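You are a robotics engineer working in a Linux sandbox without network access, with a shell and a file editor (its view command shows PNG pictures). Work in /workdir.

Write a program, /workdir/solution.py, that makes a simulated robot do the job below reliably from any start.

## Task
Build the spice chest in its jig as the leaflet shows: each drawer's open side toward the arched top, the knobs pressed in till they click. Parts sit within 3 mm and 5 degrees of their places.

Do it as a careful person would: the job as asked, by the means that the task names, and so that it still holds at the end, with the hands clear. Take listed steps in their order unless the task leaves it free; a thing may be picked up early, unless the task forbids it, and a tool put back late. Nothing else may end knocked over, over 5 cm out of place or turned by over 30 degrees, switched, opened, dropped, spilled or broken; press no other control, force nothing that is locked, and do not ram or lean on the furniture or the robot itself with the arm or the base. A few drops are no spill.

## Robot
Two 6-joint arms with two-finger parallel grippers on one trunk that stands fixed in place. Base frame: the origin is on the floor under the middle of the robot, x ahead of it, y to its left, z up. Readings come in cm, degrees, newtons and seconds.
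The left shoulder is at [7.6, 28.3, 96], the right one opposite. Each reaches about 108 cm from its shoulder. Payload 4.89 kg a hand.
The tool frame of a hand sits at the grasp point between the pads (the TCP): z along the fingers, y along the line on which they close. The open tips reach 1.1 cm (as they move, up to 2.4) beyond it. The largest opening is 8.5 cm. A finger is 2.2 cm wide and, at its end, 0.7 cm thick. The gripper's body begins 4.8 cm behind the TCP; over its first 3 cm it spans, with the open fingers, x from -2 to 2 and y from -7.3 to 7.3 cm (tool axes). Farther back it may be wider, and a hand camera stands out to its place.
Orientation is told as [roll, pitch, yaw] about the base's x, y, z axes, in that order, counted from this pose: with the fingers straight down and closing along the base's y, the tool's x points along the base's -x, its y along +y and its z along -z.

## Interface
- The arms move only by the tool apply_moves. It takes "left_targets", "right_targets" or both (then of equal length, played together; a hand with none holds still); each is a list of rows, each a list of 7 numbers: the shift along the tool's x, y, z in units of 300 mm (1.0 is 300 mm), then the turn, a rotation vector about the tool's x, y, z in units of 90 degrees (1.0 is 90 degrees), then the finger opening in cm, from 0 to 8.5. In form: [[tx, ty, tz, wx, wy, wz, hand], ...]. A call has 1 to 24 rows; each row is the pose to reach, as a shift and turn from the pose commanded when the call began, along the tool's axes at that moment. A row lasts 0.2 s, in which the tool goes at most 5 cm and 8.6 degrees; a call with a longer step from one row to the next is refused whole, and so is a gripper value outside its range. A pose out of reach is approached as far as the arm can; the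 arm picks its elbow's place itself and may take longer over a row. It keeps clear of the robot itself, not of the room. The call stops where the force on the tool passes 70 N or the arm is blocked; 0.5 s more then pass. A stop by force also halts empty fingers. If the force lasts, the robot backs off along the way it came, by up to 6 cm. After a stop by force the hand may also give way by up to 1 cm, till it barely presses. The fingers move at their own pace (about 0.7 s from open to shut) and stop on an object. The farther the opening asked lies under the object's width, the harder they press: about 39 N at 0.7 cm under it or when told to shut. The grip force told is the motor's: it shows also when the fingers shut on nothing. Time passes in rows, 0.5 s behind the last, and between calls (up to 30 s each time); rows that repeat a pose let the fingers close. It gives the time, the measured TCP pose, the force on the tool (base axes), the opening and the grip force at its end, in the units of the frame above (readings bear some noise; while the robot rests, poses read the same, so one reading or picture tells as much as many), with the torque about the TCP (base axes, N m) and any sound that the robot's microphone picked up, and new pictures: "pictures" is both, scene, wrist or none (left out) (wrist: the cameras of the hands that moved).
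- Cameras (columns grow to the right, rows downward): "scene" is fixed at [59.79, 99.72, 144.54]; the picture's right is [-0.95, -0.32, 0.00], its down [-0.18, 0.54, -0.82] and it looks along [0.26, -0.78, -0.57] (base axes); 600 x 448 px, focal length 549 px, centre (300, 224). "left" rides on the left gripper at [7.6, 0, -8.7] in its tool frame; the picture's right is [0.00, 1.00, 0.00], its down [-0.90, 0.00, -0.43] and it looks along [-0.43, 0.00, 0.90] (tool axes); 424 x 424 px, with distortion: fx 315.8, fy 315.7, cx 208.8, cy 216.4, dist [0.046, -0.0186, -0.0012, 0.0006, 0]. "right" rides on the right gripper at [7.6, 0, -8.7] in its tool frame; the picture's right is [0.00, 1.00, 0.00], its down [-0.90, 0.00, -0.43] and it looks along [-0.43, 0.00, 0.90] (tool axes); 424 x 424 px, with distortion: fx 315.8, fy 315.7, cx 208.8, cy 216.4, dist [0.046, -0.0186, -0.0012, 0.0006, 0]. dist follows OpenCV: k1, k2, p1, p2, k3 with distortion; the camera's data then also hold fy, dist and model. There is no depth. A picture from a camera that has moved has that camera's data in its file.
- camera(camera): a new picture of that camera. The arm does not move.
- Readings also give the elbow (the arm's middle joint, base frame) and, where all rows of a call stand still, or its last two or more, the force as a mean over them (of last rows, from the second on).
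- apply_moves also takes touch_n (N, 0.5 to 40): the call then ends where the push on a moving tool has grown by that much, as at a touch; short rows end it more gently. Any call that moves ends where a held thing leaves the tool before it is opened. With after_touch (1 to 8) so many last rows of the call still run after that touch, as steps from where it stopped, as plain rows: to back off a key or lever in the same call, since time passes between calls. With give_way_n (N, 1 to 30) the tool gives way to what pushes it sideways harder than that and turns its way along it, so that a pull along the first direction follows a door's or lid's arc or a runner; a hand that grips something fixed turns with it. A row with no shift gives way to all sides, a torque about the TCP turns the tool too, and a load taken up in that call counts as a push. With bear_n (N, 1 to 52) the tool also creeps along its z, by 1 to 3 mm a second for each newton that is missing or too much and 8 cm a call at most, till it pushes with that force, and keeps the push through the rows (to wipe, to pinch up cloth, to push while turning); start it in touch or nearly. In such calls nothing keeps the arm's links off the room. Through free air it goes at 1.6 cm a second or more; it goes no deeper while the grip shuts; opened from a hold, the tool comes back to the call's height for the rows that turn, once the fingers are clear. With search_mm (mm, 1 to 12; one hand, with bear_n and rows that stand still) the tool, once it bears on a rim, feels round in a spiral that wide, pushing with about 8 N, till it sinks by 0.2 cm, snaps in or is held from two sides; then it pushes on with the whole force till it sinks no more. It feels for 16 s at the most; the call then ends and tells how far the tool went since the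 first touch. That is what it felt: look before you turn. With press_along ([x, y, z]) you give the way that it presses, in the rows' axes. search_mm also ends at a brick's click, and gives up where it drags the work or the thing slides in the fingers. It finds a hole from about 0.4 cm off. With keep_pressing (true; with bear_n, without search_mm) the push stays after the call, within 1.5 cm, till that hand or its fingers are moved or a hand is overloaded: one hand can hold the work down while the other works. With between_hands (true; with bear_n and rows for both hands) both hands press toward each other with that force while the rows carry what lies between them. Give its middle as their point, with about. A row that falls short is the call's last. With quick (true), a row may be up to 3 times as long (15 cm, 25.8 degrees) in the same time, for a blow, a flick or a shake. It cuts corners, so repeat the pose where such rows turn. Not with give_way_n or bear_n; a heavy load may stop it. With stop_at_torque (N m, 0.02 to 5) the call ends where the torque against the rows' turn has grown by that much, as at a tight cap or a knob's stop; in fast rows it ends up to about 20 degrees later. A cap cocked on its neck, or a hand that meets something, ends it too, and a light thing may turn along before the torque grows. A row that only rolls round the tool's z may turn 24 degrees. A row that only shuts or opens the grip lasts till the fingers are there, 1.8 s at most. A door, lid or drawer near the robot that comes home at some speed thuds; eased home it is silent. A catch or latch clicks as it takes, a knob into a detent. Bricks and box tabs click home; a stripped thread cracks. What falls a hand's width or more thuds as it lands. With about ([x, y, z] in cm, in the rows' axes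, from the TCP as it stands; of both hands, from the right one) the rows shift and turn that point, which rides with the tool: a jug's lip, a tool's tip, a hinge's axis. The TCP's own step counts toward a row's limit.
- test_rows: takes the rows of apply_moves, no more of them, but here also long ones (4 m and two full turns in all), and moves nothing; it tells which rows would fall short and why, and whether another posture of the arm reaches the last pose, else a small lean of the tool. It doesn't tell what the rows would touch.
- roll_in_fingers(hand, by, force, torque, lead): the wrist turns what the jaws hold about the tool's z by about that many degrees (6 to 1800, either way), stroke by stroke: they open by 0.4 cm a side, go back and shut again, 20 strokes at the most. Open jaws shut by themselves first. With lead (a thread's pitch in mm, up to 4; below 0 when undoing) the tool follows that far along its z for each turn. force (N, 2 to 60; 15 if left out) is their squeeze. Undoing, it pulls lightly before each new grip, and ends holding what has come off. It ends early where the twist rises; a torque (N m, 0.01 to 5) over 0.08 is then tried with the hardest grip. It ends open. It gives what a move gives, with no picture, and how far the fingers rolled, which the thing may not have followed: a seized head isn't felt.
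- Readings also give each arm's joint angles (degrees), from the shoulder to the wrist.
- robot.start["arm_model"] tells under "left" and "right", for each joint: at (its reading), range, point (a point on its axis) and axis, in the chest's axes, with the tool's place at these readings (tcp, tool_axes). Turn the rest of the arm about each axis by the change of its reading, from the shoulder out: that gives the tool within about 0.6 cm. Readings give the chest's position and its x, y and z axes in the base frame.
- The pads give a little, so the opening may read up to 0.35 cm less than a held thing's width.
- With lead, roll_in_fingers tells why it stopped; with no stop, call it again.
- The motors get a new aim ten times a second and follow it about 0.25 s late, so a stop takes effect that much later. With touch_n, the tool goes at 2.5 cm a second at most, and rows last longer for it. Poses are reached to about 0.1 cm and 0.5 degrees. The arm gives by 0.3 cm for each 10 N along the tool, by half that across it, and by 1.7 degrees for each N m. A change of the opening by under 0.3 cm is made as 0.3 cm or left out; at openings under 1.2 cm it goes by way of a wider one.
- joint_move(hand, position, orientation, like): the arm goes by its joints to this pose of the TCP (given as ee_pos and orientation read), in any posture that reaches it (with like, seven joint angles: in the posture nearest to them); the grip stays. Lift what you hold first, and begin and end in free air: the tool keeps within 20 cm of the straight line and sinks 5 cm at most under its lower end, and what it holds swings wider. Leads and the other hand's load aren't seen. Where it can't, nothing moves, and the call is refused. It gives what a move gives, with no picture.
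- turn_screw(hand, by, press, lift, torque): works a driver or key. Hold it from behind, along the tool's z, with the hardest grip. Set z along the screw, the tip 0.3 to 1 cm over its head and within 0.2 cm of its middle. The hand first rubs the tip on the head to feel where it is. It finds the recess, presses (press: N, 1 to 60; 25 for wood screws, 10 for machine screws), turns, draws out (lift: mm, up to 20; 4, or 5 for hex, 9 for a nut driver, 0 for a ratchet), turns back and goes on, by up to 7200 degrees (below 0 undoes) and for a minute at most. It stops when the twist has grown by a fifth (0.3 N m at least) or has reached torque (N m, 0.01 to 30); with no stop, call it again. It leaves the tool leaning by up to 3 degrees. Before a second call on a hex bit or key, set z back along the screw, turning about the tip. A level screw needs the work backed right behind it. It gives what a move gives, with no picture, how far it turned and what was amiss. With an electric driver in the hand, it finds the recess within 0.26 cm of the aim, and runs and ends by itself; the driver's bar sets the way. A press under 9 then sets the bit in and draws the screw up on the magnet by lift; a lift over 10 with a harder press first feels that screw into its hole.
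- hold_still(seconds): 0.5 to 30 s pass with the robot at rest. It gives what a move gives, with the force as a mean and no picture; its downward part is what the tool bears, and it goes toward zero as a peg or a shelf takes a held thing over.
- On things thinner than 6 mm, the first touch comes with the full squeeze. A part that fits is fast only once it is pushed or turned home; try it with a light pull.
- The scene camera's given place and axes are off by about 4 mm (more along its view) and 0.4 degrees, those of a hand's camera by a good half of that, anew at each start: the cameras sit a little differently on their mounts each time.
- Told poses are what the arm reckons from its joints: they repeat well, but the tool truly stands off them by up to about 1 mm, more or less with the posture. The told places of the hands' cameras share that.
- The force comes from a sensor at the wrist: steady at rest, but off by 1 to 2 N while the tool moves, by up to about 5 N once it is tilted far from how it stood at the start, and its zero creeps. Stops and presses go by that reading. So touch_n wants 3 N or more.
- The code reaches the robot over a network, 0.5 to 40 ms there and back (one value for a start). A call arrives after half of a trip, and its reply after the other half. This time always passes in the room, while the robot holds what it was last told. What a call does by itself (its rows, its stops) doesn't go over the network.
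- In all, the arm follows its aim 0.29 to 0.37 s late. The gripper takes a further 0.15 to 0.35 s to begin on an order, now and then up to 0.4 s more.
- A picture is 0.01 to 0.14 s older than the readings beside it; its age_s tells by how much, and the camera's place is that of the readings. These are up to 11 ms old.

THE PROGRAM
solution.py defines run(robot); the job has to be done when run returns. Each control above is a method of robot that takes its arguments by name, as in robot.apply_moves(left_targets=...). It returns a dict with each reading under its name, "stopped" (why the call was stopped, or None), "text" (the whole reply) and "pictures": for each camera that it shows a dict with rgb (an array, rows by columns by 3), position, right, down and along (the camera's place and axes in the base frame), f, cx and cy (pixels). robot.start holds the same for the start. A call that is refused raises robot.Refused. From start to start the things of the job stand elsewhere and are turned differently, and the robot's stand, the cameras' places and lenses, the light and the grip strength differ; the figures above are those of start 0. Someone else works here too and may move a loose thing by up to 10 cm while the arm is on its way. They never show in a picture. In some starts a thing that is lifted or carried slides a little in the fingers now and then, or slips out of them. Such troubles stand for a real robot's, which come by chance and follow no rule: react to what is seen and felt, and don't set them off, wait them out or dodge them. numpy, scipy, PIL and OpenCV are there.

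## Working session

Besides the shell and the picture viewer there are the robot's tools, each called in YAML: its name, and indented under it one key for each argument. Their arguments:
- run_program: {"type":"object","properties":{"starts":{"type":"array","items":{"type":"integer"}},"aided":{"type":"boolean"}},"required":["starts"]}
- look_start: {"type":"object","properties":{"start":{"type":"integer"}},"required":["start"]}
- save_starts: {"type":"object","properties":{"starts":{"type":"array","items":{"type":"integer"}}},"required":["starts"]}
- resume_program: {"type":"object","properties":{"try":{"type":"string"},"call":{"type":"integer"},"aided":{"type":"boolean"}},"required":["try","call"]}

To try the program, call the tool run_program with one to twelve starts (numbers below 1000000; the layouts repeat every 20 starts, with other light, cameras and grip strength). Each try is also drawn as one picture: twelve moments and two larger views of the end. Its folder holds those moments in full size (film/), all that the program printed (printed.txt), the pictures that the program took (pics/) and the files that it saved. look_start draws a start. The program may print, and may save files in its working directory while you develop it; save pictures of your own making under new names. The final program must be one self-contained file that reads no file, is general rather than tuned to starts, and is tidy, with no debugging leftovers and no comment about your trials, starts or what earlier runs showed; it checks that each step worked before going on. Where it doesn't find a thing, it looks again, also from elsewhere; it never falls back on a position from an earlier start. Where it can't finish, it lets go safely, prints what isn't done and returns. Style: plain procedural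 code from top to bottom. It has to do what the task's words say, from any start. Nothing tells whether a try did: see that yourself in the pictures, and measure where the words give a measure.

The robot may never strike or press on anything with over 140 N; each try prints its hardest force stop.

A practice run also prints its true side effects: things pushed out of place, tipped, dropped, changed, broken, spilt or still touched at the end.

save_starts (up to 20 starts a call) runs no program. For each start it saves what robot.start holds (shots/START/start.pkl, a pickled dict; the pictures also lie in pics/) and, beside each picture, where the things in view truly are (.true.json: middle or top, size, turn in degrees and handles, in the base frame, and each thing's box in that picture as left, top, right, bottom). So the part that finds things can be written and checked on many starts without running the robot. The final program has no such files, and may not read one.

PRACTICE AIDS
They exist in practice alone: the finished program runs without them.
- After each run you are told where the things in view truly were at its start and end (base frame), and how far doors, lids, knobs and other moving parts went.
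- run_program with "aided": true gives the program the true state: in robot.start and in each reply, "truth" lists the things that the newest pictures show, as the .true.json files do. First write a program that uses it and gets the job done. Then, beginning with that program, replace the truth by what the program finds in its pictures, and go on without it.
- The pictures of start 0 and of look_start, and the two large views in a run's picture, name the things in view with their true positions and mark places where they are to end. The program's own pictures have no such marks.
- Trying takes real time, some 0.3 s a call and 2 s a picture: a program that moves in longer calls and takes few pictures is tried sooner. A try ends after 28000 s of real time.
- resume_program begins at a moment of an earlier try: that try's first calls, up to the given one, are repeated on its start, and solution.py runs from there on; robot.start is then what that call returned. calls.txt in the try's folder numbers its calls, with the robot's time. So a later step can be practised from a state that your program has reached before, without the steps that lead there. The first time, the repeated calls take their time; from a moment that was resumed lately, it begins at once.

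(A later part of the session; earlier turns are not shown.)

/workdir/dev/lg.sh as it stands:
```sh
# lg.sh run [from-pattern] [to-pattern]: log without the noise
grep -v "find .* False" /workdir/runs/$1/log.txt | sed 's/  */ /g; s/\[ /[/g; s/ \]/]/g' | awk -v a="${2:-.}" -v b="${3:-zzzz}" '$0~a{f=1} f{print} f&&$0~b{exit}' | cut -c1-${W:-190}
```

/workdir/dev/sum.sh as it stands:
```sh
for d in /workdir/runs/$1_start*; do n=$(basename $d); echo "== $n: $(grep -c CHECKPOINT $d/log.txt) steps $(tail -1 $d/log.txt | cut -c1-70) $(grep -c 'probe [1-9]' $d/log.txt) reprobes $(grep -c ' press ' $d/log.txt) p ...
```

run_program:
  starts: [62,63,67,68,75,78]

```text
start 62: the program ran to its end; ended at 434 s after 176 calls; force stops 0; side effects: none; picture: runs/029_start62/film.png
truly, at the start (base frame, cm): divider middle [71.1, 31.5, 78.4], turned -63.0 degrees; side board middle [74.6, 33.3, 78.7], turned -63.0 degrees; divider middle [78.0, 35.1, 78.4], turned 117.0 degrees; side board middle [81.5, 36.8, 78.7], turned 117.0 degrees; end board middle [85.0, 38.6, 78.4], turned -63.0 degrees; notched shelf board middle [88.4, 40.4, 78.4], turned -63.0 degrees; end board middle [91.9, 42.2, 78.4], turned 117.0 degrees; spice drawer middle [79.8, -48.6, 77.6], turned 35.0 degrees; spice drawer middle [110.0, -33.1, 77.6], turned -138.0 degrees; spice drawer middle [84.1, -38.0, 77.6], turned -57.0 degrees; spice drawer middle [67.4, -6.2, 77.6], turned 46.0 degrees; spice drawer middle [84.4, -24.6, 77.6], turned -93.0 degrees; spice drawer middle [94.5, -51.1, 77.6], turned -95.0 degrees; turned knob middle [98.8, -29.0, 75.0], turned 29.0 degrees; turned knob middle [87.8, -48.6, 75.0], turned -177.0 degrees; turned knob middle [70.4, -18.2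, 75.0], turned 109.0 degrees
truly, at the end (base frame, cm): divider middle [71.1, 31.5, 78.4], turned -63.0 degrees; side board middle [85.0, -10.7, 79.5], turned 0.0 degrees; divider middle [78.0, 35.1, 78.4], turned 117.0 degrees; side board middle [85.0, 12.6, 79.5], turned -180.0 degrees; end board middle [79.2, 1.0, 79.9], turned -90.0 degrees; notched shelf board middle [88.4, 40.4, 78.4], turned -63.0 degrees; end board middle [90.8, 1.0, 79.9], turned 90.0 degrees; spice drawer middle [79.8, -48.6, 77.6], turned 35.0 degrees; spice drawer middle [110.0, -33.1, 77.6], turned -138.0 degrees; spice drawer middle [84.1, -38.0, 77.6], turned -57.0 degrees; spice drawer middle [67.4, -6.2, 77.6], turned 46.0 degrees; spice drawer middle [84.4, -24.6, 77.6], turned -93.0 degrees; spice drawer middle [94.5, -51.1, 77.6], turned -95.0 degrees; turned knob middle [98.8, -29.0, 75.0], turned 29.0 degrees; turned knob middle [87.8, -48.6, 75.0], turned -177.0 degrees; turned knob middle [70.4, -18.2, 75.0], turned 109.0 degrees

start 63: the program ran to its end; ended at 298 s after 129 calls; force stops 0; side effects: none; picture: runs/029_start63/film.png
truly, at the start (base frame, cm): divider middle [71.1, 26.8, 78.4], turned -74.0 degrees; side board middle [74.8, 27.8, 78.7], turned -74.0 degrees; divider middle [78.6, 28.9, 78.4], turned 106.0 degrees; side board middle [82.3, 30.0, 78.7], turned 106.0 degrees; end board middle [86.1, 31.1, 78.4], turned -74.0 degrees; notched shelf board middle [89.8, 32.2, 78.4], turned -74.0 degrees; end board middle [93.6, 33.3, 78.4], turned 106.0 degrees; spice drawer middle [68.0, -42.8, 77.6], turned 46.0 degrees; spice drawer middle [89.4, -20.0, 77.6], turned 82.0 degrees; spice drawer middle [69.6, -8.8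, 77.6], turned 19.0 degrees; spice drawer middle [89.7, -48.3, 77.6], turned 86.0 degrees; spice drawer middle [108.7, -25.9, 77.6], turned -122.0 degrees; spice drawer middle [81.9, -47.3, 77.6], turned 85.0 degrees; turned knob middle [92.8, -37.9, 75.0], turned 140.0 degrees; turned knob middle [62.3, -23.7, 75.6], turned 35.0 degrees; turned knob middle [89.5, -32.5, 75.0], turned 149.0 degrees
truly, at the end (base frame, cm): divider middle [71.1, 26.8, 78.4], turned -74.0 degrees; side board middle [85.0, -10.7, 79.5], turned 0.0 degrees; divider middle [78.6, 28.9, 78.4], turned 106.0 degrees; side board middle [85.0, 12.7, 79.5], turned -180.0 degrees; end board middle [79.2, 1.0, 79.9], turned -90.0 degrees; notched shelf board middle [89.8, 32.2, 78.4], turned -74.0 degrees; end board middle [90.8, 1.0, 79.9], turned 90.0 degrees; spice drawer middle [68.0, -42.8, 77.6], turned 46.0 degrees; spice drawer middle [89.4, -20.0, 77.6], turned 82.0 degrees; spice drawer middle [69.6, -8.8, 77.6], turned 19.0 degrees; spice drawer middle [89.7, -48.3, 77.6], turned 86.0 degrees; spice drawer middle [108.7, -25.9, 77.6], turned -122.0 degrees; turned knob middle [92.8, -37.9, 75.0], turned 140.0 degrees; turned knob middle [62.3, -23.7, 75.6], turned 35.0 degrees; turned knob middle [89.5, -32.5, 75.0], turned 149.0 degrees; turned knob middle [94.9, -50.7, 75.0], turned -100.0 degrees

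start 67: the program ran to its end; ended at 406 s after 129 calls; force stops 0; side effects: none; picture: runs/029_start67/film.png
truly, at the start (base frame, cm): divider middle [75.9, 37.5, 78.4], turned -95.0 degrees; side board middle [79.8, 37.2, 78.7], turned -95.0 degrees; divider middle [83.7, 36.8, 78.4], turned 85.0 degrees; side board middle [87.6, 36.5, 78.7], turned 85.0 degrees; end board middle [91.5, 36.2, 78.4], turned -95.0 degrees; notched shelf board middle [95.4, 35.9, 78.4], turned -95.0 degrees; end board middle [99.3, 35.6, 78.4], turned 85.0 degrees; spice drawer middle [79.4, -12.9, 77.6], turned 178.0 degrees; spice drawer middle [78.1, -44.9, 77.6], turned 31.0 degrees; spice drawer middle [88.4, -25.3, 77.6], turned 52.0 degrees; spice drawer middle [96.8, -14.0, 77.6], turned -59.0 degrees; spice drawer middle [88.1, -34.8, 77.6], turned 154.0 degrees; spice drawer middle [106.8, -32.3, 77.6], turned -19.0 degrees; turned knob middle [66.3, -36.8, 75.0], turned 57.0 degrees; turned knob middle [68.2, -28.6, 75.0], turned 71.0 degrees; turned knob middle [62.4, -30.7, 75.0], turned 61.0 degrees
truly, at the end (base frame, cm): divider middle [75.9, 37.5, 78.4], turned -94.0 degrees; side board middle [85.0, 17.6, 79.5], turned 180.0 degrees; divider middle [83.7, 36.8, 78.4], turned 85.0 degrees; side board middle [87.6, 36.5, 78.7], turned 85.0 degrees; end board middle [91.5, 36.2, 78.4], turned -95.0 degrees; notched shelf board middle [95.4, 35.9, 78.4], turned -95.0 degrees; end board middle [99.3, 35.6, 78.4], turned 85.0 degrees; spice drawer middle [78.1, -44.9, 77.6], turned 31.0 degrees; spice drawer middle [88.4, -25.3, 77.6], turned 52.0 degrees; spice drawer middle [96.8, -14.0, 77.6], turned -59.0 degrees; spice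 drawer middle [88.1, -34.8, 77.6], turned 154.0 degrees; spice drawer middle [106.8, -32.3, 77.6], turned -19.0 degrees; turned knob middle [66.3, -24.4, 75.0], turned -74.0 degrees; turned knob middle [100.7, -39.8, 74.8], turned 52.0 degrees; turned knob middle [89.9, -46.4, 74.8], turned -31.0 degrees; arched back board middle [86.8, 6.0, 75.6], turned -90.0 degrees

start 68: the program ran to its end; ended at 141 s after 60 calls; force stops 0; side effects: none; picture: runs/029_start68/film.png
truly, at the start (base frame, cm): divider middle [66.2, 37.4, 78.4], turned -67.0 degrees; side board middle [69.8, 38.9, 78.7], turned -67.0 degrees; divider middle [73.4, 40.4, 78.4], turned 113.0 degrees; side board middle [77.0, 41.9, 78.7], turned 113.0 degrees; end board middle [80.6, 43.4, 78.4], turned -67.0 degrees; notched shelf board middle [84.2, 44.9, 78.4], turned -67.0 degrees; end board middle [87.8, 46.4, 78.4], turned 113.0 degrees; spice drawer middle [79.5, -9.1, 77.6], turned 112.0 degrees; spice drawer middle [75.1, -41.4, 77.6], turned -41.0 degrees; spice drawer middle [96.6, -38.6, 77.6], turned 22.0 degrees; spice drawer middle [92.1, -17.4, 77.6], turned -160.0 degrees; spice drawer middle [104.7, -18.6, 77.6], turned 13.0 degrees; spice drawer middle [101.7, -28.8, 77.6], turned -130.0 degrees; turned knob middle [62.2, 8.5, 75.0], turned -116.0 degrees; turned knob middle [72.0, -18.5, 74.8], turned 69.0 degrees; turned knob middle [84.8, -39.3, 75.0], turned 126.0 degrees
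truly, at the end (base frame, cm): divider middle [66.2, 37.4, 78.4], turned -67.0 degrees; side board middle [69.8, 38.9, 78.7], turned -67.0 degrees; divider middle [73.4, 40.4, 78.4], turned 113.0 degrees; side board middle [85.0, 22.6, 79.5], turned 180.0 degrees; end board middle [80.6, 43.4, 78.4], turned -67.0 degrees; notched shelf board middle [84.2, 44.9, 78.4], turned -67.0 degrees; end board middle [87.8, 46.4, 78.4], turned 113.0 degrees; spice drawer middle [79.5, -9.1, 77.6], turned 112.0 degrees; spice drawer middle [75.1, -41.4, 77.6], turned -41.0 degrees; spice drawer middle [96.6, -38.6, 77.6], turned 22.0 degrees; spice drawer middle [92.1, -17.4, 77.6], turned -160.0 degrees; spice drawer middle [104.7, -18.6, 77.6], turned 13.0 degrees; spice drawer middle [101.7, -28.8, 77.6], turned -130.0 degrees; turned knob middle [62.2, 8.5, 75.0], turned -116.0 degrees; turned knob middle [72.0, -18.5, 74.8], turned 69.0 degrees; turned knob middle [84.8, -39.3, 75.0], turned 126.0 degrees

start 75: the program ran to its end; ended at 278 s after 102 calls; force stops 0; side effects: none; picture: runs/029_start75/film.png
truly, at the start (base frame, cm): divider middle [73.8, 33.1, 78.4], turned -72.0 degrees; side board middle [77.5, 34.3, 78.7], turned -72.0 degrees; divider middle [81.2, 35.5, 78.4], turned 108.0 degrees; side board middle [85.0, 36.7, 78.7], turned 108.0 degrees; end board middle [88.7, 37.9, 78.4], turned -72.0 degrees; notched shelf board middle [92.4, 39.0, 78.4], turned -72.0 degrees; end board middle [96.1, 40.2, 78.4], turned 108.0 degrees; spice drawer middle [83.3, -46.3, 77.6], turned 157.0 degrees; spice drawer middle [92.0, -35.5, 77.6], turned 180.0 degrees; spice drawer middle [82.5, -16.9, 77.6], turned -123.0 degrees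; spice drawer middle [69.2, -0.3, 77.6], turned -127.0 degrees; spice drawer middle [103.2, -22.7, 77.6], turned -53.0 degrees; spice drawer middle [67.2, -35.5, 77.6], turned 13.0 degrees; turned knob middle [67.4, 8.0, 75.0], turned 11.0 degrees; turned knob middle [64.6, -16.4, 75.6], turned -150.0 degrees; turned knob middle [93.9, -10.8, 74.8], turned -29.0 degrees
truly, at the end (base frame, cm): divider middle [73.8, 33.1, 78.4], turned -72.0 degrees; side board middle [77.5, 34.3, 78.7], turned -72.0 degrees; divider middle [81.2, 35.5, 78.4], turned 108.0 degrees; side board middle [85.0, 17.6, 79.5], turned 0.0 degrees; end board middle [88.7, 37.9, 78.4], turned -72.0 degrees; notched shelf board middle [92.4, 39.0, 78.4], turned -72.0 degrees; end board middle [96.1, 40.2, 78.4], turned 108.0 degrees; spice drawer middle [83.3, -46.3, 77.6], turned 157.0 degrees; spice drawer middle [92.0, -35.5, 77.6], turned 180.0 degrees; spice drawer middle [82.5, -16.9, 77.6], turned -123.0 degrees; spice drawer middle [69.2, -0.3, 77.6], turned -127.0 degrees; spice drawer middle [103.2, -22.7, 77.6], turned -53.0 degrees; spice drawer middle [67.2, -35.5, 77.6], turned 13.0 degrees; turned knob middle [67.4, 8.0, 75.0], turned 11.0 degrees; turned knob middle [64.6, -16.4, 75.6], turned -150.0 degrees; turned knob middle [93.9, -10.8, 74.8], turned -29.0 degrees

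start 78: the program ran to its end; ended at 337 s after 147 calls; force stops 0; side effects: chest end1 is still touched; picture: runs/029_start78/film.png
truly, at the start (base frame, cm): divider middle [75.6, 44.1, 78.4], turned -93.0 degrees; side board middle [79.5, 43.8, 78.7], turned -93.0 degrees; divider middle [83.4, 43.6, 78.4], turned 87.0 degrees; side board middle [87.3, 43.4, 78.7], turned 87.0 degrees; end board middle [91.1, 43.2, 78.4], turned -93.0 degrees; notched shelf board middle [95.0, 42.9, 78.4], turned -93.0 degrees; end board middle [98.9, 42.7, 78.4], turned 87.0 degrees; spice drawer middle [83.4, -36.7, 77.6], turned -172.0 degrees; spice drawer middle [107.9, -27.8, 77.6], turned 134.0 degrees; spice drawer middle [97.2, -36.2, 77.6], turned -107.0 degrees; spice drawer middle [103.4, -5.5, 77.6], turned 86.0 degrees; spice drawer middle [97.2, -19.1, 77.6], turned 139.0 degrees; spice drawer middle [82.9, -13.8, 77.6], turned 79.0 degrees; turned knob middle [71.5, 16.5, 75.0], turned -78.0 degrees; turned knob middle [65.7, -8.7, 74.8], turned 78.0 degrees; turned knob middle [82.0, -26.4, 75.0], turned -149.0 degrees
truly, at the end (base frame, cm): divider middle [75.6, 44.1, 78.4], turned -93.0 degrees; side board middle [85.1, 22.6, 79.5], turned 180.0 degrees; divider middle [83.4, 43.6, 78.4], turned 87.0 degrees; side board middle [85.0, -0.7, 79.5], turned 0.0 degrees; end board middle [73.1, -0.1, 97.0], turned 44.0 degrees; notched shelf board middle [95.4, 42.9, 78.4], turned -93.0 degrees; end board middle [90.8, 10.9, 79.9], turned 90.0 degrees; spice drawer middle [83.4, -36.7, 77.6], turned -172.0 degrees; spice drawer middle [107.9, -27.8, 77.6], turned 134.0 degrees; spice drawer middle [97.2, -36.2, 77.6],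 turned -107.0 degrees; spice drawer middle [103.4, -5.5, 77.6], turned 86.0 degrees; spice drawer middle [97.2, -19.1, 77.6], turned 139.0 degrees; spice drawer middle [82.9, -13.8, 77.6], turned 79.0 degrees; turned knob middle [71.5, 16.5, 75.0], turned -78.0 degrees; turned knob middle [65.7, -8.7, 74.8], turned 78.0 degrees; turned knob middle [73.5, -6.5, 74.8], turned -123.0 degrees
```

```bash
cd /workdir/dev; ls; wc -l p[0-9]*_*.py; sh sum.sh 029
```

```text
base0.py
cmp.py
collect.py
data.py
dbg.py
drop.py
ex1.py
ex10.py
ex11.py
ex2.py
ex3.py
ex4.py
ex5.py
ex6.py
ex7.py
ex8.py
ex9.py
jy.pkl
lg.sh
m1.py
m2.py
mk.sh
mont.py
none.py
off.py
old
ov2.py
over.py
p1_core.py
p2_vision.py
p3_fit.py
p4_parts.py
p5_plan.py
p6_survey.py
p6b_loose.py
p6c_fallen.py
p7_holds.py
p8_steps.py
p9_run.py
pstat.py
rep.py
safe.py
show.py
sim.py
stop.py
sum.sh
surv.py
   227 p1_core.py
    55 p2_vision.py
   203 p3_fit.py
   111 p4_parts.py
   189 p5_plan.py
   193 p6_survey.py
   223 p6b_loose.py
    95 p6c_fallen.py
   148 p7_holds.py
   428 p8_steps.py
   115 p9_run.py
  1987 total
== 029_start62: 6 steps 434s p60 CRASH RuntimeError('RECOVERED') 1 reprobes 0 presses 1 rough 0 via
260s p43 TROUBLE a part slipped out of the fingers
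262s p43 LOST end 0.00 [79.63 2.19 93.94] [79.63 2.19 94.94]
281s p46 seek end True 3
372s p51 seek end True 3
== 029_start63: 6 steps 298s p48 CRASH RuntimeError('RECOVERED') 1 reprobes 0 presses 0 rough 0 via
262s p43 TROUBLE a part slipped out of the fingers
264s p43 LOST end 0.00 [79.12 1.06 93.92] [79.12 1.06 94.92]
283s p46 seek end True 3
== 029_start67: 3 steps 406s p44 CRASH RuntimeError('RECOVERED') 0 reprobes 0 presses 2 rough 0 via
110s p18 TROUBLE a part slipped out of the fingers
112s p18 LOST side 0.00 [82.01 32.62 92.52] [82.01 32.62 94.02]
146s p22 seek side True 4
177s p23 TROUBLE the fingers met something on their way down
242s p29 seek side True 6
274s p30 TROUBLE the fingers met something on their way down
295s p33 seek side True 3
352s p37 seek side True 3
== 029_start68: 3 steps 141s p23 CRASH RuntimeError('RECOVERED') 0 reprobes 0 presses 0 rough 0 via
109s p18 EVENT None 
109s p18 TROUBLE a part slipped out of the fingers 
111s p18 LOST side 0.00 [85.08 22.65 88.47] [85.08 22.65 89.97]
130s p21 seek side True 3
== 029_start75: 3 steps 278s p33 CRASH RuntimeError('RECOVERED') 0 reprobes 0 presses 1 rough 0 via
112s p18 TROUBLE a part slipped out of the fingers
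114s p18 LOST side 0.00 [85.02 17.42 86.91] [85.02 17.42 88.41]
133s p21 seek side True 3
222s p26 seek side True 3
== 029_start78: 5 steps 338s p48 CRASH Trouble('there is no room to put the end down') 1 reprobes 0 presses 1 rough 0 via
248s p43 TROUBLE a part slipped out of the fingers
251s p43 LOST end 0.00 [84.76 21.02 94.] [84.77 21.02 95.]
267s p46 seek end True 3
324s p48 TROUBLE there is no room to put the end down
326s p48 TROUBLE there is no room to put the end down
327s p48 TROUBLE there is no room to put the end down
329s p48 TROUBLE there is no room to put the end down
331s p48 TROUBLE there is no room to put the end down
```

```bash
cd /workdir/dev; cat p1_core.py p2_vision.py p3_fit.py
```

```text
import itertools

import cv2
import numpy as np
from scipy.linalg import block_diag
from scipy.optimize import linear_sum_assignment
from scipy.spatial.transform import Rotation

# Units are cm, degrees and newtons. A pose is a 4 x 4 matrix in the base frame.

# ---------------------------------------------------------------- poses

X, Y, Z = np.eye(3)
DOWN = np.diag([-1.0, 1.0, -1.0, 1.0])
S = {}


class Trouble(Exception):
    """A step that cannot be carried out as things stand."""


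def unit(v):
    return np.asarray(v, float) / np.linalg.norm(v)


def shift(x=0.0, y=0.0, z=0.0):
    pose = np.eye(4)
    pose[:3, 3] = x, y, z
    return pose


def turn(axis, degrees=1.0):
    pose = np.eye(4)
    pose[:3, :3] = Rotation.from_rotvec(np.asarray(axis, float) * degrees, degrees=True).as_matrix()
    return pose


def inverse(pose):
    back = np.eye(4)
    back[:3, :3] = pose[:3, :3].T
    back[:3, 3] = -pose[:3, :3].T @ pose[:3, 3]
    return back


def carry(pose, points):
    return np.asarray(points, float) @ pose[:3, :3].T + pose[:3, 3]


def rotvec(pose):
    return Rotation.from_matrix(pose[:3, :3]).as_rotvec(degrees=True)


def twist(step):
    return shift(*step[:3]) @ turn(np.degrees(step[3:]))


def untwist(pose):
    return np.r_[pose[:3, 3], np.radians(rotvec(pose))]


def heading(pose):
    return np.degrees(np.arctan2(pose[1, 0], pose[0, 0]))


def wrap(degrees):
    return (degrees + 180.0) % 360.0 - 180.0


def apart(a, b):
    """Distance and angle between two poses."""
    return np.linalg.norm(a[:3, 3] - b[:3, 3]), np.linalg.norm(rotvec(inverse(a) @ b))


def lifted(pose, height):
    return shift(z=height) @ pose


def upward(tool):
    """The steepest way up that runs along the pads."""
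    return unit(Z - tool[2, 1] * tool[:3, 1])


# ---------------------------------------------------------------- arm kinematics

UPPER_ARM, FOREARM, WRIST_SIDE, WRIST_OUT, TOOL_LENGTH = 42.5, 39.2, 13.4, 10.0, 24.2
INWARD = {"left": -1.0, "right": 1.0}
OTHER = {"left": "right", "right": "left"}


def joints_of(hand, tool, least_bend=12.0):
    """Joint angles (swing, shoulder, elbow, pitch, side lean, spin) for a tool pose, or None."""
    along = tool[:3, 2]
    wrist = tool[:3, 3] - TOOL_LENGTH * along - S["shoulder"][hand]
    far = np.hypot(wrist[0], wrist[1])
    if far < 25.0:
        return None
    swing = np.arctan2(wrist[1], wrist[0]) - np.arcsin(INWARD[hand] * WRIST_SIDE / far)
    out = np.array([np.cos(swing), np.sin(swing), 0.0])
    side = np.array([-out[1], out[0], 0.0])
    pitch = np.arctan2(along @ out, -along[2])
    lean = np.arcsin(np.clip(along @ side, -1, 1))
    axis = np.cos(pitch) * out + np.sin(pitch) * Z
    a, b = wrist @ out - WRIST_OUT * np.cos(pitch), wrist[2] - WRIST_OUT * np.sin(pitch)
    cosine = (a * a + b * b - UPPER_ARM ** 2 - FOREARM ** 2) / (2 * UPPER_ARM * FOREARM)
    if not -0.85 < cosine < np.cos(np.radians(least_bend)):
        return None
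    elbow = np.arccos(cosine)
    shoulder = np.arctan2(a, b) - np.arctan2(FOREARM * np.sin(elbow), UPPER_ARM + FOREARM * cosine)
    spin = np.arctan2(-(tool[:3, 1] @ axis), -(tool[:3, 0] @ axis))
    joints = np.degrees([swing, shoulder, elbow, pitch, lean, spin])
    return joints if abs(joints[4]) < 68.0 and abs(joints[5]) < 172.0 else None


def arm_points(hand, joints):
    """The tool pose and the arm's joint centres for these joint angles."""
    swing, shoulder, elbow, pitch, lean, spin = np.radians(joints)
    out = np.array([np.cos(swing), np.sin(swing), 0.0])
    side = np.array([-out[1], out[0], 0.0])
    knee = S["shoulder"][hand] + UPPER_ARM * (np.sin(shoulder) * out + np.cos(shoulder) * Z)
    end = knee + FOREARM * (np.sin(shoulder + elbow) * out + np.cos(shoulder + elbow) * Z)
    axis = np.cos(pitch) * out + np.sin(pitch) * Z
    first = end + INWARD[hand] * WRIST_SIDE * side
    wrist = first + WRIST_OUT * axis
    along = np.cos(lean) * (np.sin(pitch) * out - np.cos(pitch) * Z) + np.sin(lean) * side
    across = np.cross(axis, along)
    tool = np.eye(4)
    tool[:3, 0] = -np.cos(spin) * axis - np.sin(spin) * across
    tool[:3, 1] = np.cos(spin) * across - np.sin(spin) * axis
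    tool[:3, 2] = along
    tool[:3, 3] = wrist + TOOL_LENGTH * along
    return tool, (knee, end, first, wrist)


# ---------------------------------------------------------------- moving

def begin(robot):
    S.update(robot=robot, reading=robot.start, command={}, grip={}, shoulder={}, fixtures={}, things=[], placed={}, lost=[],
             views=[], heard="", mishaps=0, dice=np.random.default_rng(0),
             held={hand: None for hand in OTHER}, mount={hand: np.eye(4) for hand in OTHER},
             bench={hand: (0, np.full(3, 170.0)) for hand in OTHER})
    for hand in OTHER:
        S["shoulder"][hand] = np.add(robot.start["chest position"], robot.start["arm_model"][hand]["point"][0])
        S["command"][hand] = tool_pose(hand)
        S["grip"][hand] = min(8.5, robot.start[hand + "_grip_width"])


def tool_pose(hand):
    pose = shift(*S["reading"][hand + "_ee_pos"])
    pose[:3, :3] = Rotation.from_euler("xyz", S["reading"][hand + "_orientation"], degrees=True).as_matrix()
    return pose @ DOWN


def opening(hand):
    return S["reading"][hand + "_grip_width"]


def force(hand):
    return np.array(S["reading"].get(hand + "_mean force") or S["reading"][hand + "_wrist_force"], float)


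def torque(hand):
    return np.array(S["reading"][hand + "_wrist_torque"], float)


def play(hand, poses, **options):
    """Runs the tool through the poses, one to a row. Returns why it was stopped, or None."""
    for first in range(0, len(poses), 24):
        part = poses[first:first + 24]
        steps = [inverse(S["command"][hand]) @ pose for pose in part]
        rows = [[*(step[:3, 3] / 30.0), *(rotvec(step) / 90.0), S["grip"][hand]] for step in steps]
        S["reading"] = S["robot"].apply_moves(**{hand + "_targets": np.array(rows).tolist()}, **options)
        S["heard"] += S["reading"].get("heard") or ""
        if S["reading"].get("heard") or "left the tool" in str(S["reading"]["stopped"]): dbg("EVENT", S["reading"].get("heard"), S["reading"]["stopped"], tool_pose(hand)[:3, 3], opening(hand))  #DBG
        if S["held"][hand] is not None:
            S["held"][hand]["pose"] = tool_pose(hand) @ inverse(S["held"][hand]["grasp"])
        if S["reading"]["stopped"] or "bear_n" in options or "give_way_n" in options:
            S["command"][hand] = tool_pose(hand)
            if "left the tool" in (S["reading"]["stopped"] or ""):
                raise Trouble("a part slipped out of the fingers")
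            return S["reading"]["stopped"]
        S["command"][hand] = part[-1]
    return None


def line(start, goal, step=3.0):
    """Poses along the straight way between two poses."""
    distance, angle = apart(start, goal)
    count = max(1, int(np.ceil(max(distance / step, angle / 7.0))))
    spin = rotvec(inverse(start) @ goal)
    poses = []
    for part in np.arange(1, count + 1) / count:
        pose = start @ turn(spin, part)
        pose[:3, 3] = start[:3, 3] + part * (goal[:3, 3] - start[:3, 3])
        poses.append(pose)
    return poses


def sweep(hand, start, goal, step=4.0):
    """Poses along the way on which all joints turn evenly, eased at both ends; None if out of reach."""
    first, last = joints_of(hand, start, 0.0), joints_of(hand, goal, 0.0)
    if first is None or last is None:
        return None
    parts = np.linspace(0, 1, 13)
    probes = [arm_points(hand, first + part * (last - first))[0] for part in parts]
    need = max(max(d / step, a / 7.5) for d, a in map(apart, probes, probes[1:])) * 12
    speeds = np.array([0.35, 0.7] + [1.0] * max(0, int(np.ceil(need - 2.1))) + [0.7, 0.35])
    parts = np.cumsum(speeds) / speeds.sum()
    return [arm_points(hand, first + part * (last - first))[0] for part in parts[:-1]] + [goal]


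def settle(hand, poses, **options):
    """Plays a way and lets the arm come to rest. The reckoned command is drawn a little toward the reading."""
    stopped = play(hand, poses + poses[-1:] * 2, **options)
    if not stopped and max(np.divide(apart(tool_pose(hand), poses[-1]), (0.25, 0.7))) > 1:
        stopped = play(hand, poses[-1:] * 4)
    off = untwist(inverse(S["command"][hand]) @ tool_pose(hand))
    if np.linalg.norm(off[:3]) < 0.5:
        S["command"][hand] = S["command"][hand] @ twist(0.25 * off)
    return stopped


def set_grip(hand, width):
    S["grip"][hand] = float(np.clip(width, 0.0, 8.5))
    play(hand, [S["command"][hand]] * 3)
    return opening(hand)


# ---------------------------------------------------------------- cameras

def make_view(name, picture):
    """A picture with its lens and its camera's told pose (x right, y down, z along the view)."""
    told = shift(*picture["position"])
    told[:3, :3] = Rotation.from_matrix(np.array([picture[k] for k in ("right", "down", "along")]).T).as_matrix()
    return {"name": name, "rgb": np.asarray(picture["rgb"], np.float32), "told": told, "nudge": np.eye(4),
            "lens": np.array([[picture["f"], 0, picture["cx"] - 0.5],
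                              [0, picture.get("fy", picture["f"]), picture["cy"] - 0.5], [0, 0, 1.0]]),
            "dist": np.array(picture.get("dist", np.zeros(5)), float), "blockers": [], "slopes": {}}


def camera_pose(view):
    return view["told"] @ view["nudge"] @ S["mount"][view["name"]]


def to_pixels(view, local):
    """Pixel places of points that are given in the camera's own axes."""
    depth = np.maximum(local[..., 2], 1e-3)
    x, y = np.clip(local[..., 0] / depth, -1.6, 1.6), np.clip(local[..., 1] / depth, -1.6, 1.6)
    k1, k2, p1, p2, k3 = view["dist"]
    r2 = x * x + y * y
    bend = 1 + r2 * (k1 + r2 * (k2 + r2 * k3))
    u = x * bend + 2 * p1 * x * y + p2 * (r2 + 2 * x * x)
    v = y * bend + p1 * (r2 + 2 * y * y) + 2 * p2 * x * y
    lens = view["lens"]
    return np.stack([lens[0, 0] * u + lens[0, 2], lens[1, 1] * v + lens[1, 2]], -1)


def project(view, points):
    return to_pixels(view, carry(inverse(camera_pose(view)), points))


def rays(view, pixels):
    flat = cv2.undistortPoints(np.asarray(pixels, float).reshape(-1, 1, 2), view["lens"], view["dist"]).reshape(-1, 2)
    return np.c_[flat, np.ones(len(flat))] @ camera_pose(view)[:3, :3].T


def on_level(view, pixels, height):
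    """Where the pixels' rays meet a level plane."""
    origin, ways = camera_pose(view)[:3, 3], rays(view, pixels)
    return origin + ways * ((height - origin[2]) / np.minimum(ways[:, 2], -1e-3))[:, None]


def sample(image, pixels):
    pixels = np.asarray(pixels, np.float32)
    x = np.clip(pixels[..., 0], 0, image.shape[1] - 1.001)
    y = np.clip(pixels[..., 1], 0, image.shape[0] - 1.001)
    i, j = y.astype(int), x.astype(int)
    a, b = y - i, x - j
    if image.ndim == 3:
        a, b = a[..., None], b[..., None]
    return (image[i, j] * (1 - b) + image[i, j + 1] * b) * (1 - a) + (image[i + 1, j] * (1 - b) + image[i + 1, j + 1] * b) * a


# ---------------------------------------------------------------- fitting shapes to pictures

# Colour weights (red, green, blue) under which one side of an edge is the brighter.
BRIGHT, DARK, EITHER, UNUSED = (0.5, 0.3, 0.2), (0.0, -0.6, -0.4), (0.0,) * 3, (np.nan,) * 3
REDDER, DEEPER, CREAMER, BROWNER = (1.0, -0.7, -0.1), (0.5, -1.0, 0.0), (1.0, 0.0, -0.7), (1.0, -1.0, -0.3)


def box(low, high, pose=np.eye(4)):
    """A box as (pose of its middle, half sizes)."""
    low, high = np.minimum(low, high).astype(float), np.maximum(low, high).astype(float)
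    return pose @ shift(*(low + high) / 2), (high - low) / 2


def tip_reach(width):
    """How far the finger tips stand beyond the TCP at this opening."""
    return np.sqrt(5.715 ** 2 - (width / 2 - 0.6) ** 2) - 3.3


def hand_boxes(tool, width):
    tip = tip_reach(width)
    boxes = [box((-2.0, -7.3, -7.8), (2.0, 7.3, -4.8), tool), box((-4.2, -4.2, -28.0), (4.2, 4.2, -7.8), tool)]
    for side in (1, -1):
        boxes.append(box((-1.15, side * width / 2, tip - 4.0), (1.15, side * (width / 2 + 0.8), tip), tool))
        boxes.append(box((-1.5, side * (width / 2 + 0.5), -4.8), (1.5, side * (width / 2 + 2.6), tip - 2.2), tool))
    return boxes


def hidden(origin, points, boxes, margin):
    """Which points are screened from the origin by one of the boxes."""
    screened, batch = np.zeros(len(points), bool), max(1, 20000 // (len(points) + 1))
    for first in range(0, len(boxes), batch):
        poses, halves = (np.array(column) for column in zip(*boxes[first:first + batch]))
        start = (origin - poses[:, None, :3, 3]) @ poses[:, :3, :3]
        way = (points - origin) @ poses[:, :3, :3] + 1e-9
        a, b = (-halves[:, None] - margin - start) / way, (halves[:, None] + margin - start) / way
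        enter, leave = np.minimum(a, b).max(2), np.maximum(a, b).min(2)
        screened |= ((enter < leave) & (enter < 1) & (leave > 0)).any(0)
    return screened


def edge(start, end, face, beside, crease, outline, gap=0.3):
    """Points along an edge between two faces, which are given by their normals.

    Each row holds the point, the edge's direction, both normals and two sets of colour weights: under the
    first the first face is brighter than the second, under the other the body is brighter than what is behind it.
    """
    way = np.subtract(end, start, dtype=float)
    length = np.linalg.norm(way)
    inset = min(0.15, length * 0.35)
    return np.array([[*(start + way * at / length), *(way / length), *face, *beside, *crease, *outline]
                     for at in np.linspace(inset, length - inset, max(2, int(length / gap) + 1))])


def rim(corners, face, crease, outline, gap=0.3):
    """The edges of a face with square corners to its neighbours; they run counterclockwise round its material."""
    corners = np.asarray(corners, float)
    return np.vstack([edge(a, b, face, np.cross(unit(b - a), face), crease, outline, gap)
                      for a, b in zip(corners, np.roll(corners, -1, 0))])


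def oblong(x0, x1, y0, y1, z):
    return [(x0, y0, z), (x1, y0, z), (x1, y1, z), (x0, y1, z)]


def boxes_of(bodies):
    return [(body["pose"] @ pose, half) for body in bodies for pose, half in body["boxes"]]


def outline_of(view, body, screens):
    """The body's edge points that show: their numbers, pixels, directions across the edge and colour weights."""
    pose, edges = body["pose"], body["edges"]
    camera = camera_pose(view)
    points = carry(pose, edges[:, :3])
    along, face, beside = (edges[:, k:k + 3] @ pose[:3, :3].T for k in (3, 6, 9))
    sight = camera[:3, 3] - points
    sight /= np.linalg.norm(sight, axis=1)[:, None]
    first, second = (sight * face).sum(1), (sight * beside).sum(1)
    crease = np.minimum(first, second) > 0.1
    colours = np.where(crease[:, None], edges[:, 12:15], edges[:, 15:18])
    pixels = project(view, points)
    size = np.array(view["rgb"].shape[1::-1])
    index = np.flatnonzero(~np.isnan(colours[:, 0]) & (crease | (first * second < 0)) & (-sight @ camera[:3, 2] > 0.5)
                           & (np.abs((sight * along).sum(1)) < 0.97) & np.all((pixels > 4) & (pixels < size - 5), 1))
    beyond = points - 5.0 * sight * (body["kind"] == "knob")
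    for ends, boxes, margin in ((beyond, boxes_of([body]), -0.04), (beyond, view["blockers"], 0.08), (points, screens, 0.08)):
        index = index[~hidden(camera[:3, 3], ends[index], boxes, margin)]
    inward = np.where(crease[:, None], -beside + face * (face * beside).sum(1)[:, None], -face - beside)[index]
    points, pixels = points[index], pixels[index]
    tangent = project(view, points + 0.02 * along[index]) - pixels
    across = tangent[:, ::-1] * (1, -1) / np.linalg.norm(tangent, axis=1)[:, None]
    across *= np.sign(((project(view, points + 0.02 * inward) - pixels) * across).sum(1))[:, None]
    return index, pixels, across, colours[index]


def contrast(slope, colours):
    """The strength of colour steps under each point's weights; without weights, any step counts."""
    return np.where(colours.any(-1), (slope * colours).sum(-1), np.linalg.norm(slope, axis=-1) * 0.6)


def find_edges(view, body, screens, reach):
    """Looks across each visible edge point for its edge in the picture."""
    index, pixels, across, colours = outline_of(view, body, screens)
    offsets = np.arange(-reach - 2.5, reach + 2.51, 0.5)
    spots = pixels[:, None] + offsets[None, :, None] * across[:, None]
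    profile = sum(sample(view["rgb"], spots + side * across[:, None, ::-1] * (1, -1)) for side in (-1.2, 0, 1.2)) / 3
    strength = contrast((profile[:, 3:-1] - profile[:, 1:-3]) * 0.6 + (profile[:, 4:] - profile[:, :-4]) * 0.3, colours[:, None])
    offsets = offsets[2:-2]
    peak = (strength[:, 1:-1] >= strength[:, :-2]) & (strength[:, 1:-1] > strength[:, 2:])
    best = 1 + np.argmax(peak * np.sqrt(np.maximum(strength[:, 1:-1], 0)) / (1 + (offsets[1:-1] / reach) ** 2), 1)
    rows = np.arange(len(best))
    low, top, high = (strength[rows, best + k] for k in (-1, 0, 1))
    at = offsets[best] + 0.25 * np.clip((high - low) / np.maximum(2 * top - low - high, 1e-6), -1, 1)
    weight = peak[rows, best - 1] * np.clip((top - 4.0) / 12.0, 0, 1)
    return index, pixels + at[:, None] * across, across, weight


def slopes(view, point, grain):
    """The picture's change of colour along its rows and columns, blurred by about that many cm at the point."""
    blur = np.clip(np.round(1.4 * grain * view["lens"][0, 0] / np.linalg.norm(point - view["told"][:3, 3])) / 2, 0.5, 6.0)
    if blur not in view["slopes"]:
        soft = cv2.GaussianBlur(view["rgb"], (0, 0), blur)
        view["slopes"][blur] = [cv2.Sobel(soft, -1, *order, scale=0.3 * np.hypot(blur, 1.0)) for order in ((1, 0), (0, 1))]
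    return view["slopes"][blur]


def search(views, body, others, poses, spans, grain):
    """Puts the body where most of its edges lie on edges of the pictures, and returns each pose's best score.

    Each of the poses is tried on a grid of that grain, which reaches out both ways along each of the spans.
    """
    steps = [np.outer(np.arange(-count, count + 1) * grain, unit(span)) for span in spans for count in [round(np.linalg.norm(span) / grain)]]
    shifts = np.array([sum(parts) for parts in itertools.product(*steps)])
    screens, scores = boxes_of(others), np.zeros((len(poses), len(shifts)))
    for view in views:
        images = slopes(view, poses[0][:3, 3], grain)
        for pose, row in zip(poses, scores):
            index, _, across, colours = outline_of(view, dict(body, pose=pose), screens)
            if len(index):
                spots = project(view, carry(pose, body["edges"][index, :3]) + shifts[:, None]).astype(np.float32)
                slope = sum(cv2.remap(image, spots, None, cv2.INTER_LINEAR) * across[:, k, None] for k, image in enumerate(images))
                strength = np.maximum(contrast(slope, colours), 0)
                sight = unit(carry(inverse(pose), view["told"][:3, 3]))
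                row += (strength / (strength + 15.0) - 0.25) @ np.linalg.norm(np.cross(body["edges"][index, 3:6], sight), axis=1)
    best, where = np.unravel_index(np.argmax(scores), scores.shape)
    body["pose"] = shift(*shifts[where]) @ poses[best]
    return scores.max(1)


def spread(x, y, z, roll, pitch, yaw, axes=np.eye(4)):
    """Weights that let a pose stray by about so much along and about the given axes."""
    both = np.kron(np.eye(2), axes[:3, :3])
    return both @ np.diag(np.array([x, y, z, *np.radians([roll, pitch, yaw])]) ** -2.0) @ both.T


def share(hits):
    return hits[:, 0].sum() / max(hits[:, 1].sum(), 1)


def fit(views, bodies, reaches, others=(), loose=0.3, mounts=()):
    """Moves the bodies, and a little the cameras, till the bodies' outlines lie on the pictures' edges.

    A body's "spread" says how far it may stray, in its own axes, from where it was at first. Each body
    gets a "score": the share of its visible outline that has found an edge close by. Its "hits" count,
    for each outline point, the pictures in which it found one and those in which it showed.
    """
    blocks = [(body, "pose", body["pose"], body["spread"]) for body in bodies]
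    blocks += [(view, "nudge", np.eye(4), spread(0.1, 0.1, 0.1, 0.15, 0.15, 0.15) / loose ** 2) for view in views]
    blocks += [(S["mount"], name, np.eye(4), spread(0.25, 0.25, 0.3, 0.3, 0.3, 0.3)) for name in mounts]
    for reach in reaches:
        screens = [boxes_of([other for other in (*bodies, *others) if other is not body]) for body in bodies]
        found = [(v, b, find_edges(view, body, screens[b], reach)) for v, view in enumerate(views) for b, body in enumerate(bodies)]
        for _ in range(3):
            matrix = block_diag(*[block[3] for block in blocks])
            pull = -matrix @ np.concatenate([untwist(inverse(first) @ owner[key]) for owner, key, first, _ in blocks])
            for body in bodies:
                body["hits"] = np.zeros((len(body["edges"]), 2))
            for v, b, (index, targets, across, weight) in found:
                if not len(index):
                    continue
                view, body = views[v], bodies[b]
                relative = inverse(camera_pose(view)) @ body["pose"]
                own = body["edges"][index, :3]
                local = carry(relative, own)
                pixels = to_pixels(view, local)
                miss = ((targets - pixels) * across).sum(1)
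                gradient = np.stack([((to_pixels(view, local + 1e-3 * e) - pixels) * across).sum(1) * 1e3 for e in np.eye(3)], 1)
                turned = gradient @ relative[:3, :3]
                by_camera = -np.c_[gradient, np.cross(local, gradient)]
                parts = [(b, np.c_[turned, np.cross(own, turned)]), (len(bodies) + v, by_camera)]
                if view["name"] in mounts:
                    parts.append((len(bodies) + len(views) + mounts.index(view["name"]), by_camera))
                columns = np.concatenate([np.arange(6) + 6 * k for k, _ in parts])
                jacobian = np.hstack([part for _, part in parts])
                trust = 2.0 * weight / (1 + (miss / max(0.35, 0.3 * reach)) ** 2) ** 2 / max(1.0, reach / 2) ** 2
                matrix[np.ix_(columns, columns)] += jacobian.T @ (jacobian * trust[:, None])
                pull[columns] += jacobian.T @ (miss * trust)
                body["hits"][index] += np.c_[(np.abs(miss) < np.maximum(0.8, 22.0 / local[:, 2])) & (weight > 0.1), np.ones(len(index))]
            for (owner, key, _, _), step in zip(blocks, np.linalg.solve(matrix, pull).reshape(-1, 6)):
                owner[key] = owner[key] @ twist(step)
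    for body in bodies:
        body["score"], body["seen"] = share(body["hits"]), body["hits"][:, 1].sum()
```

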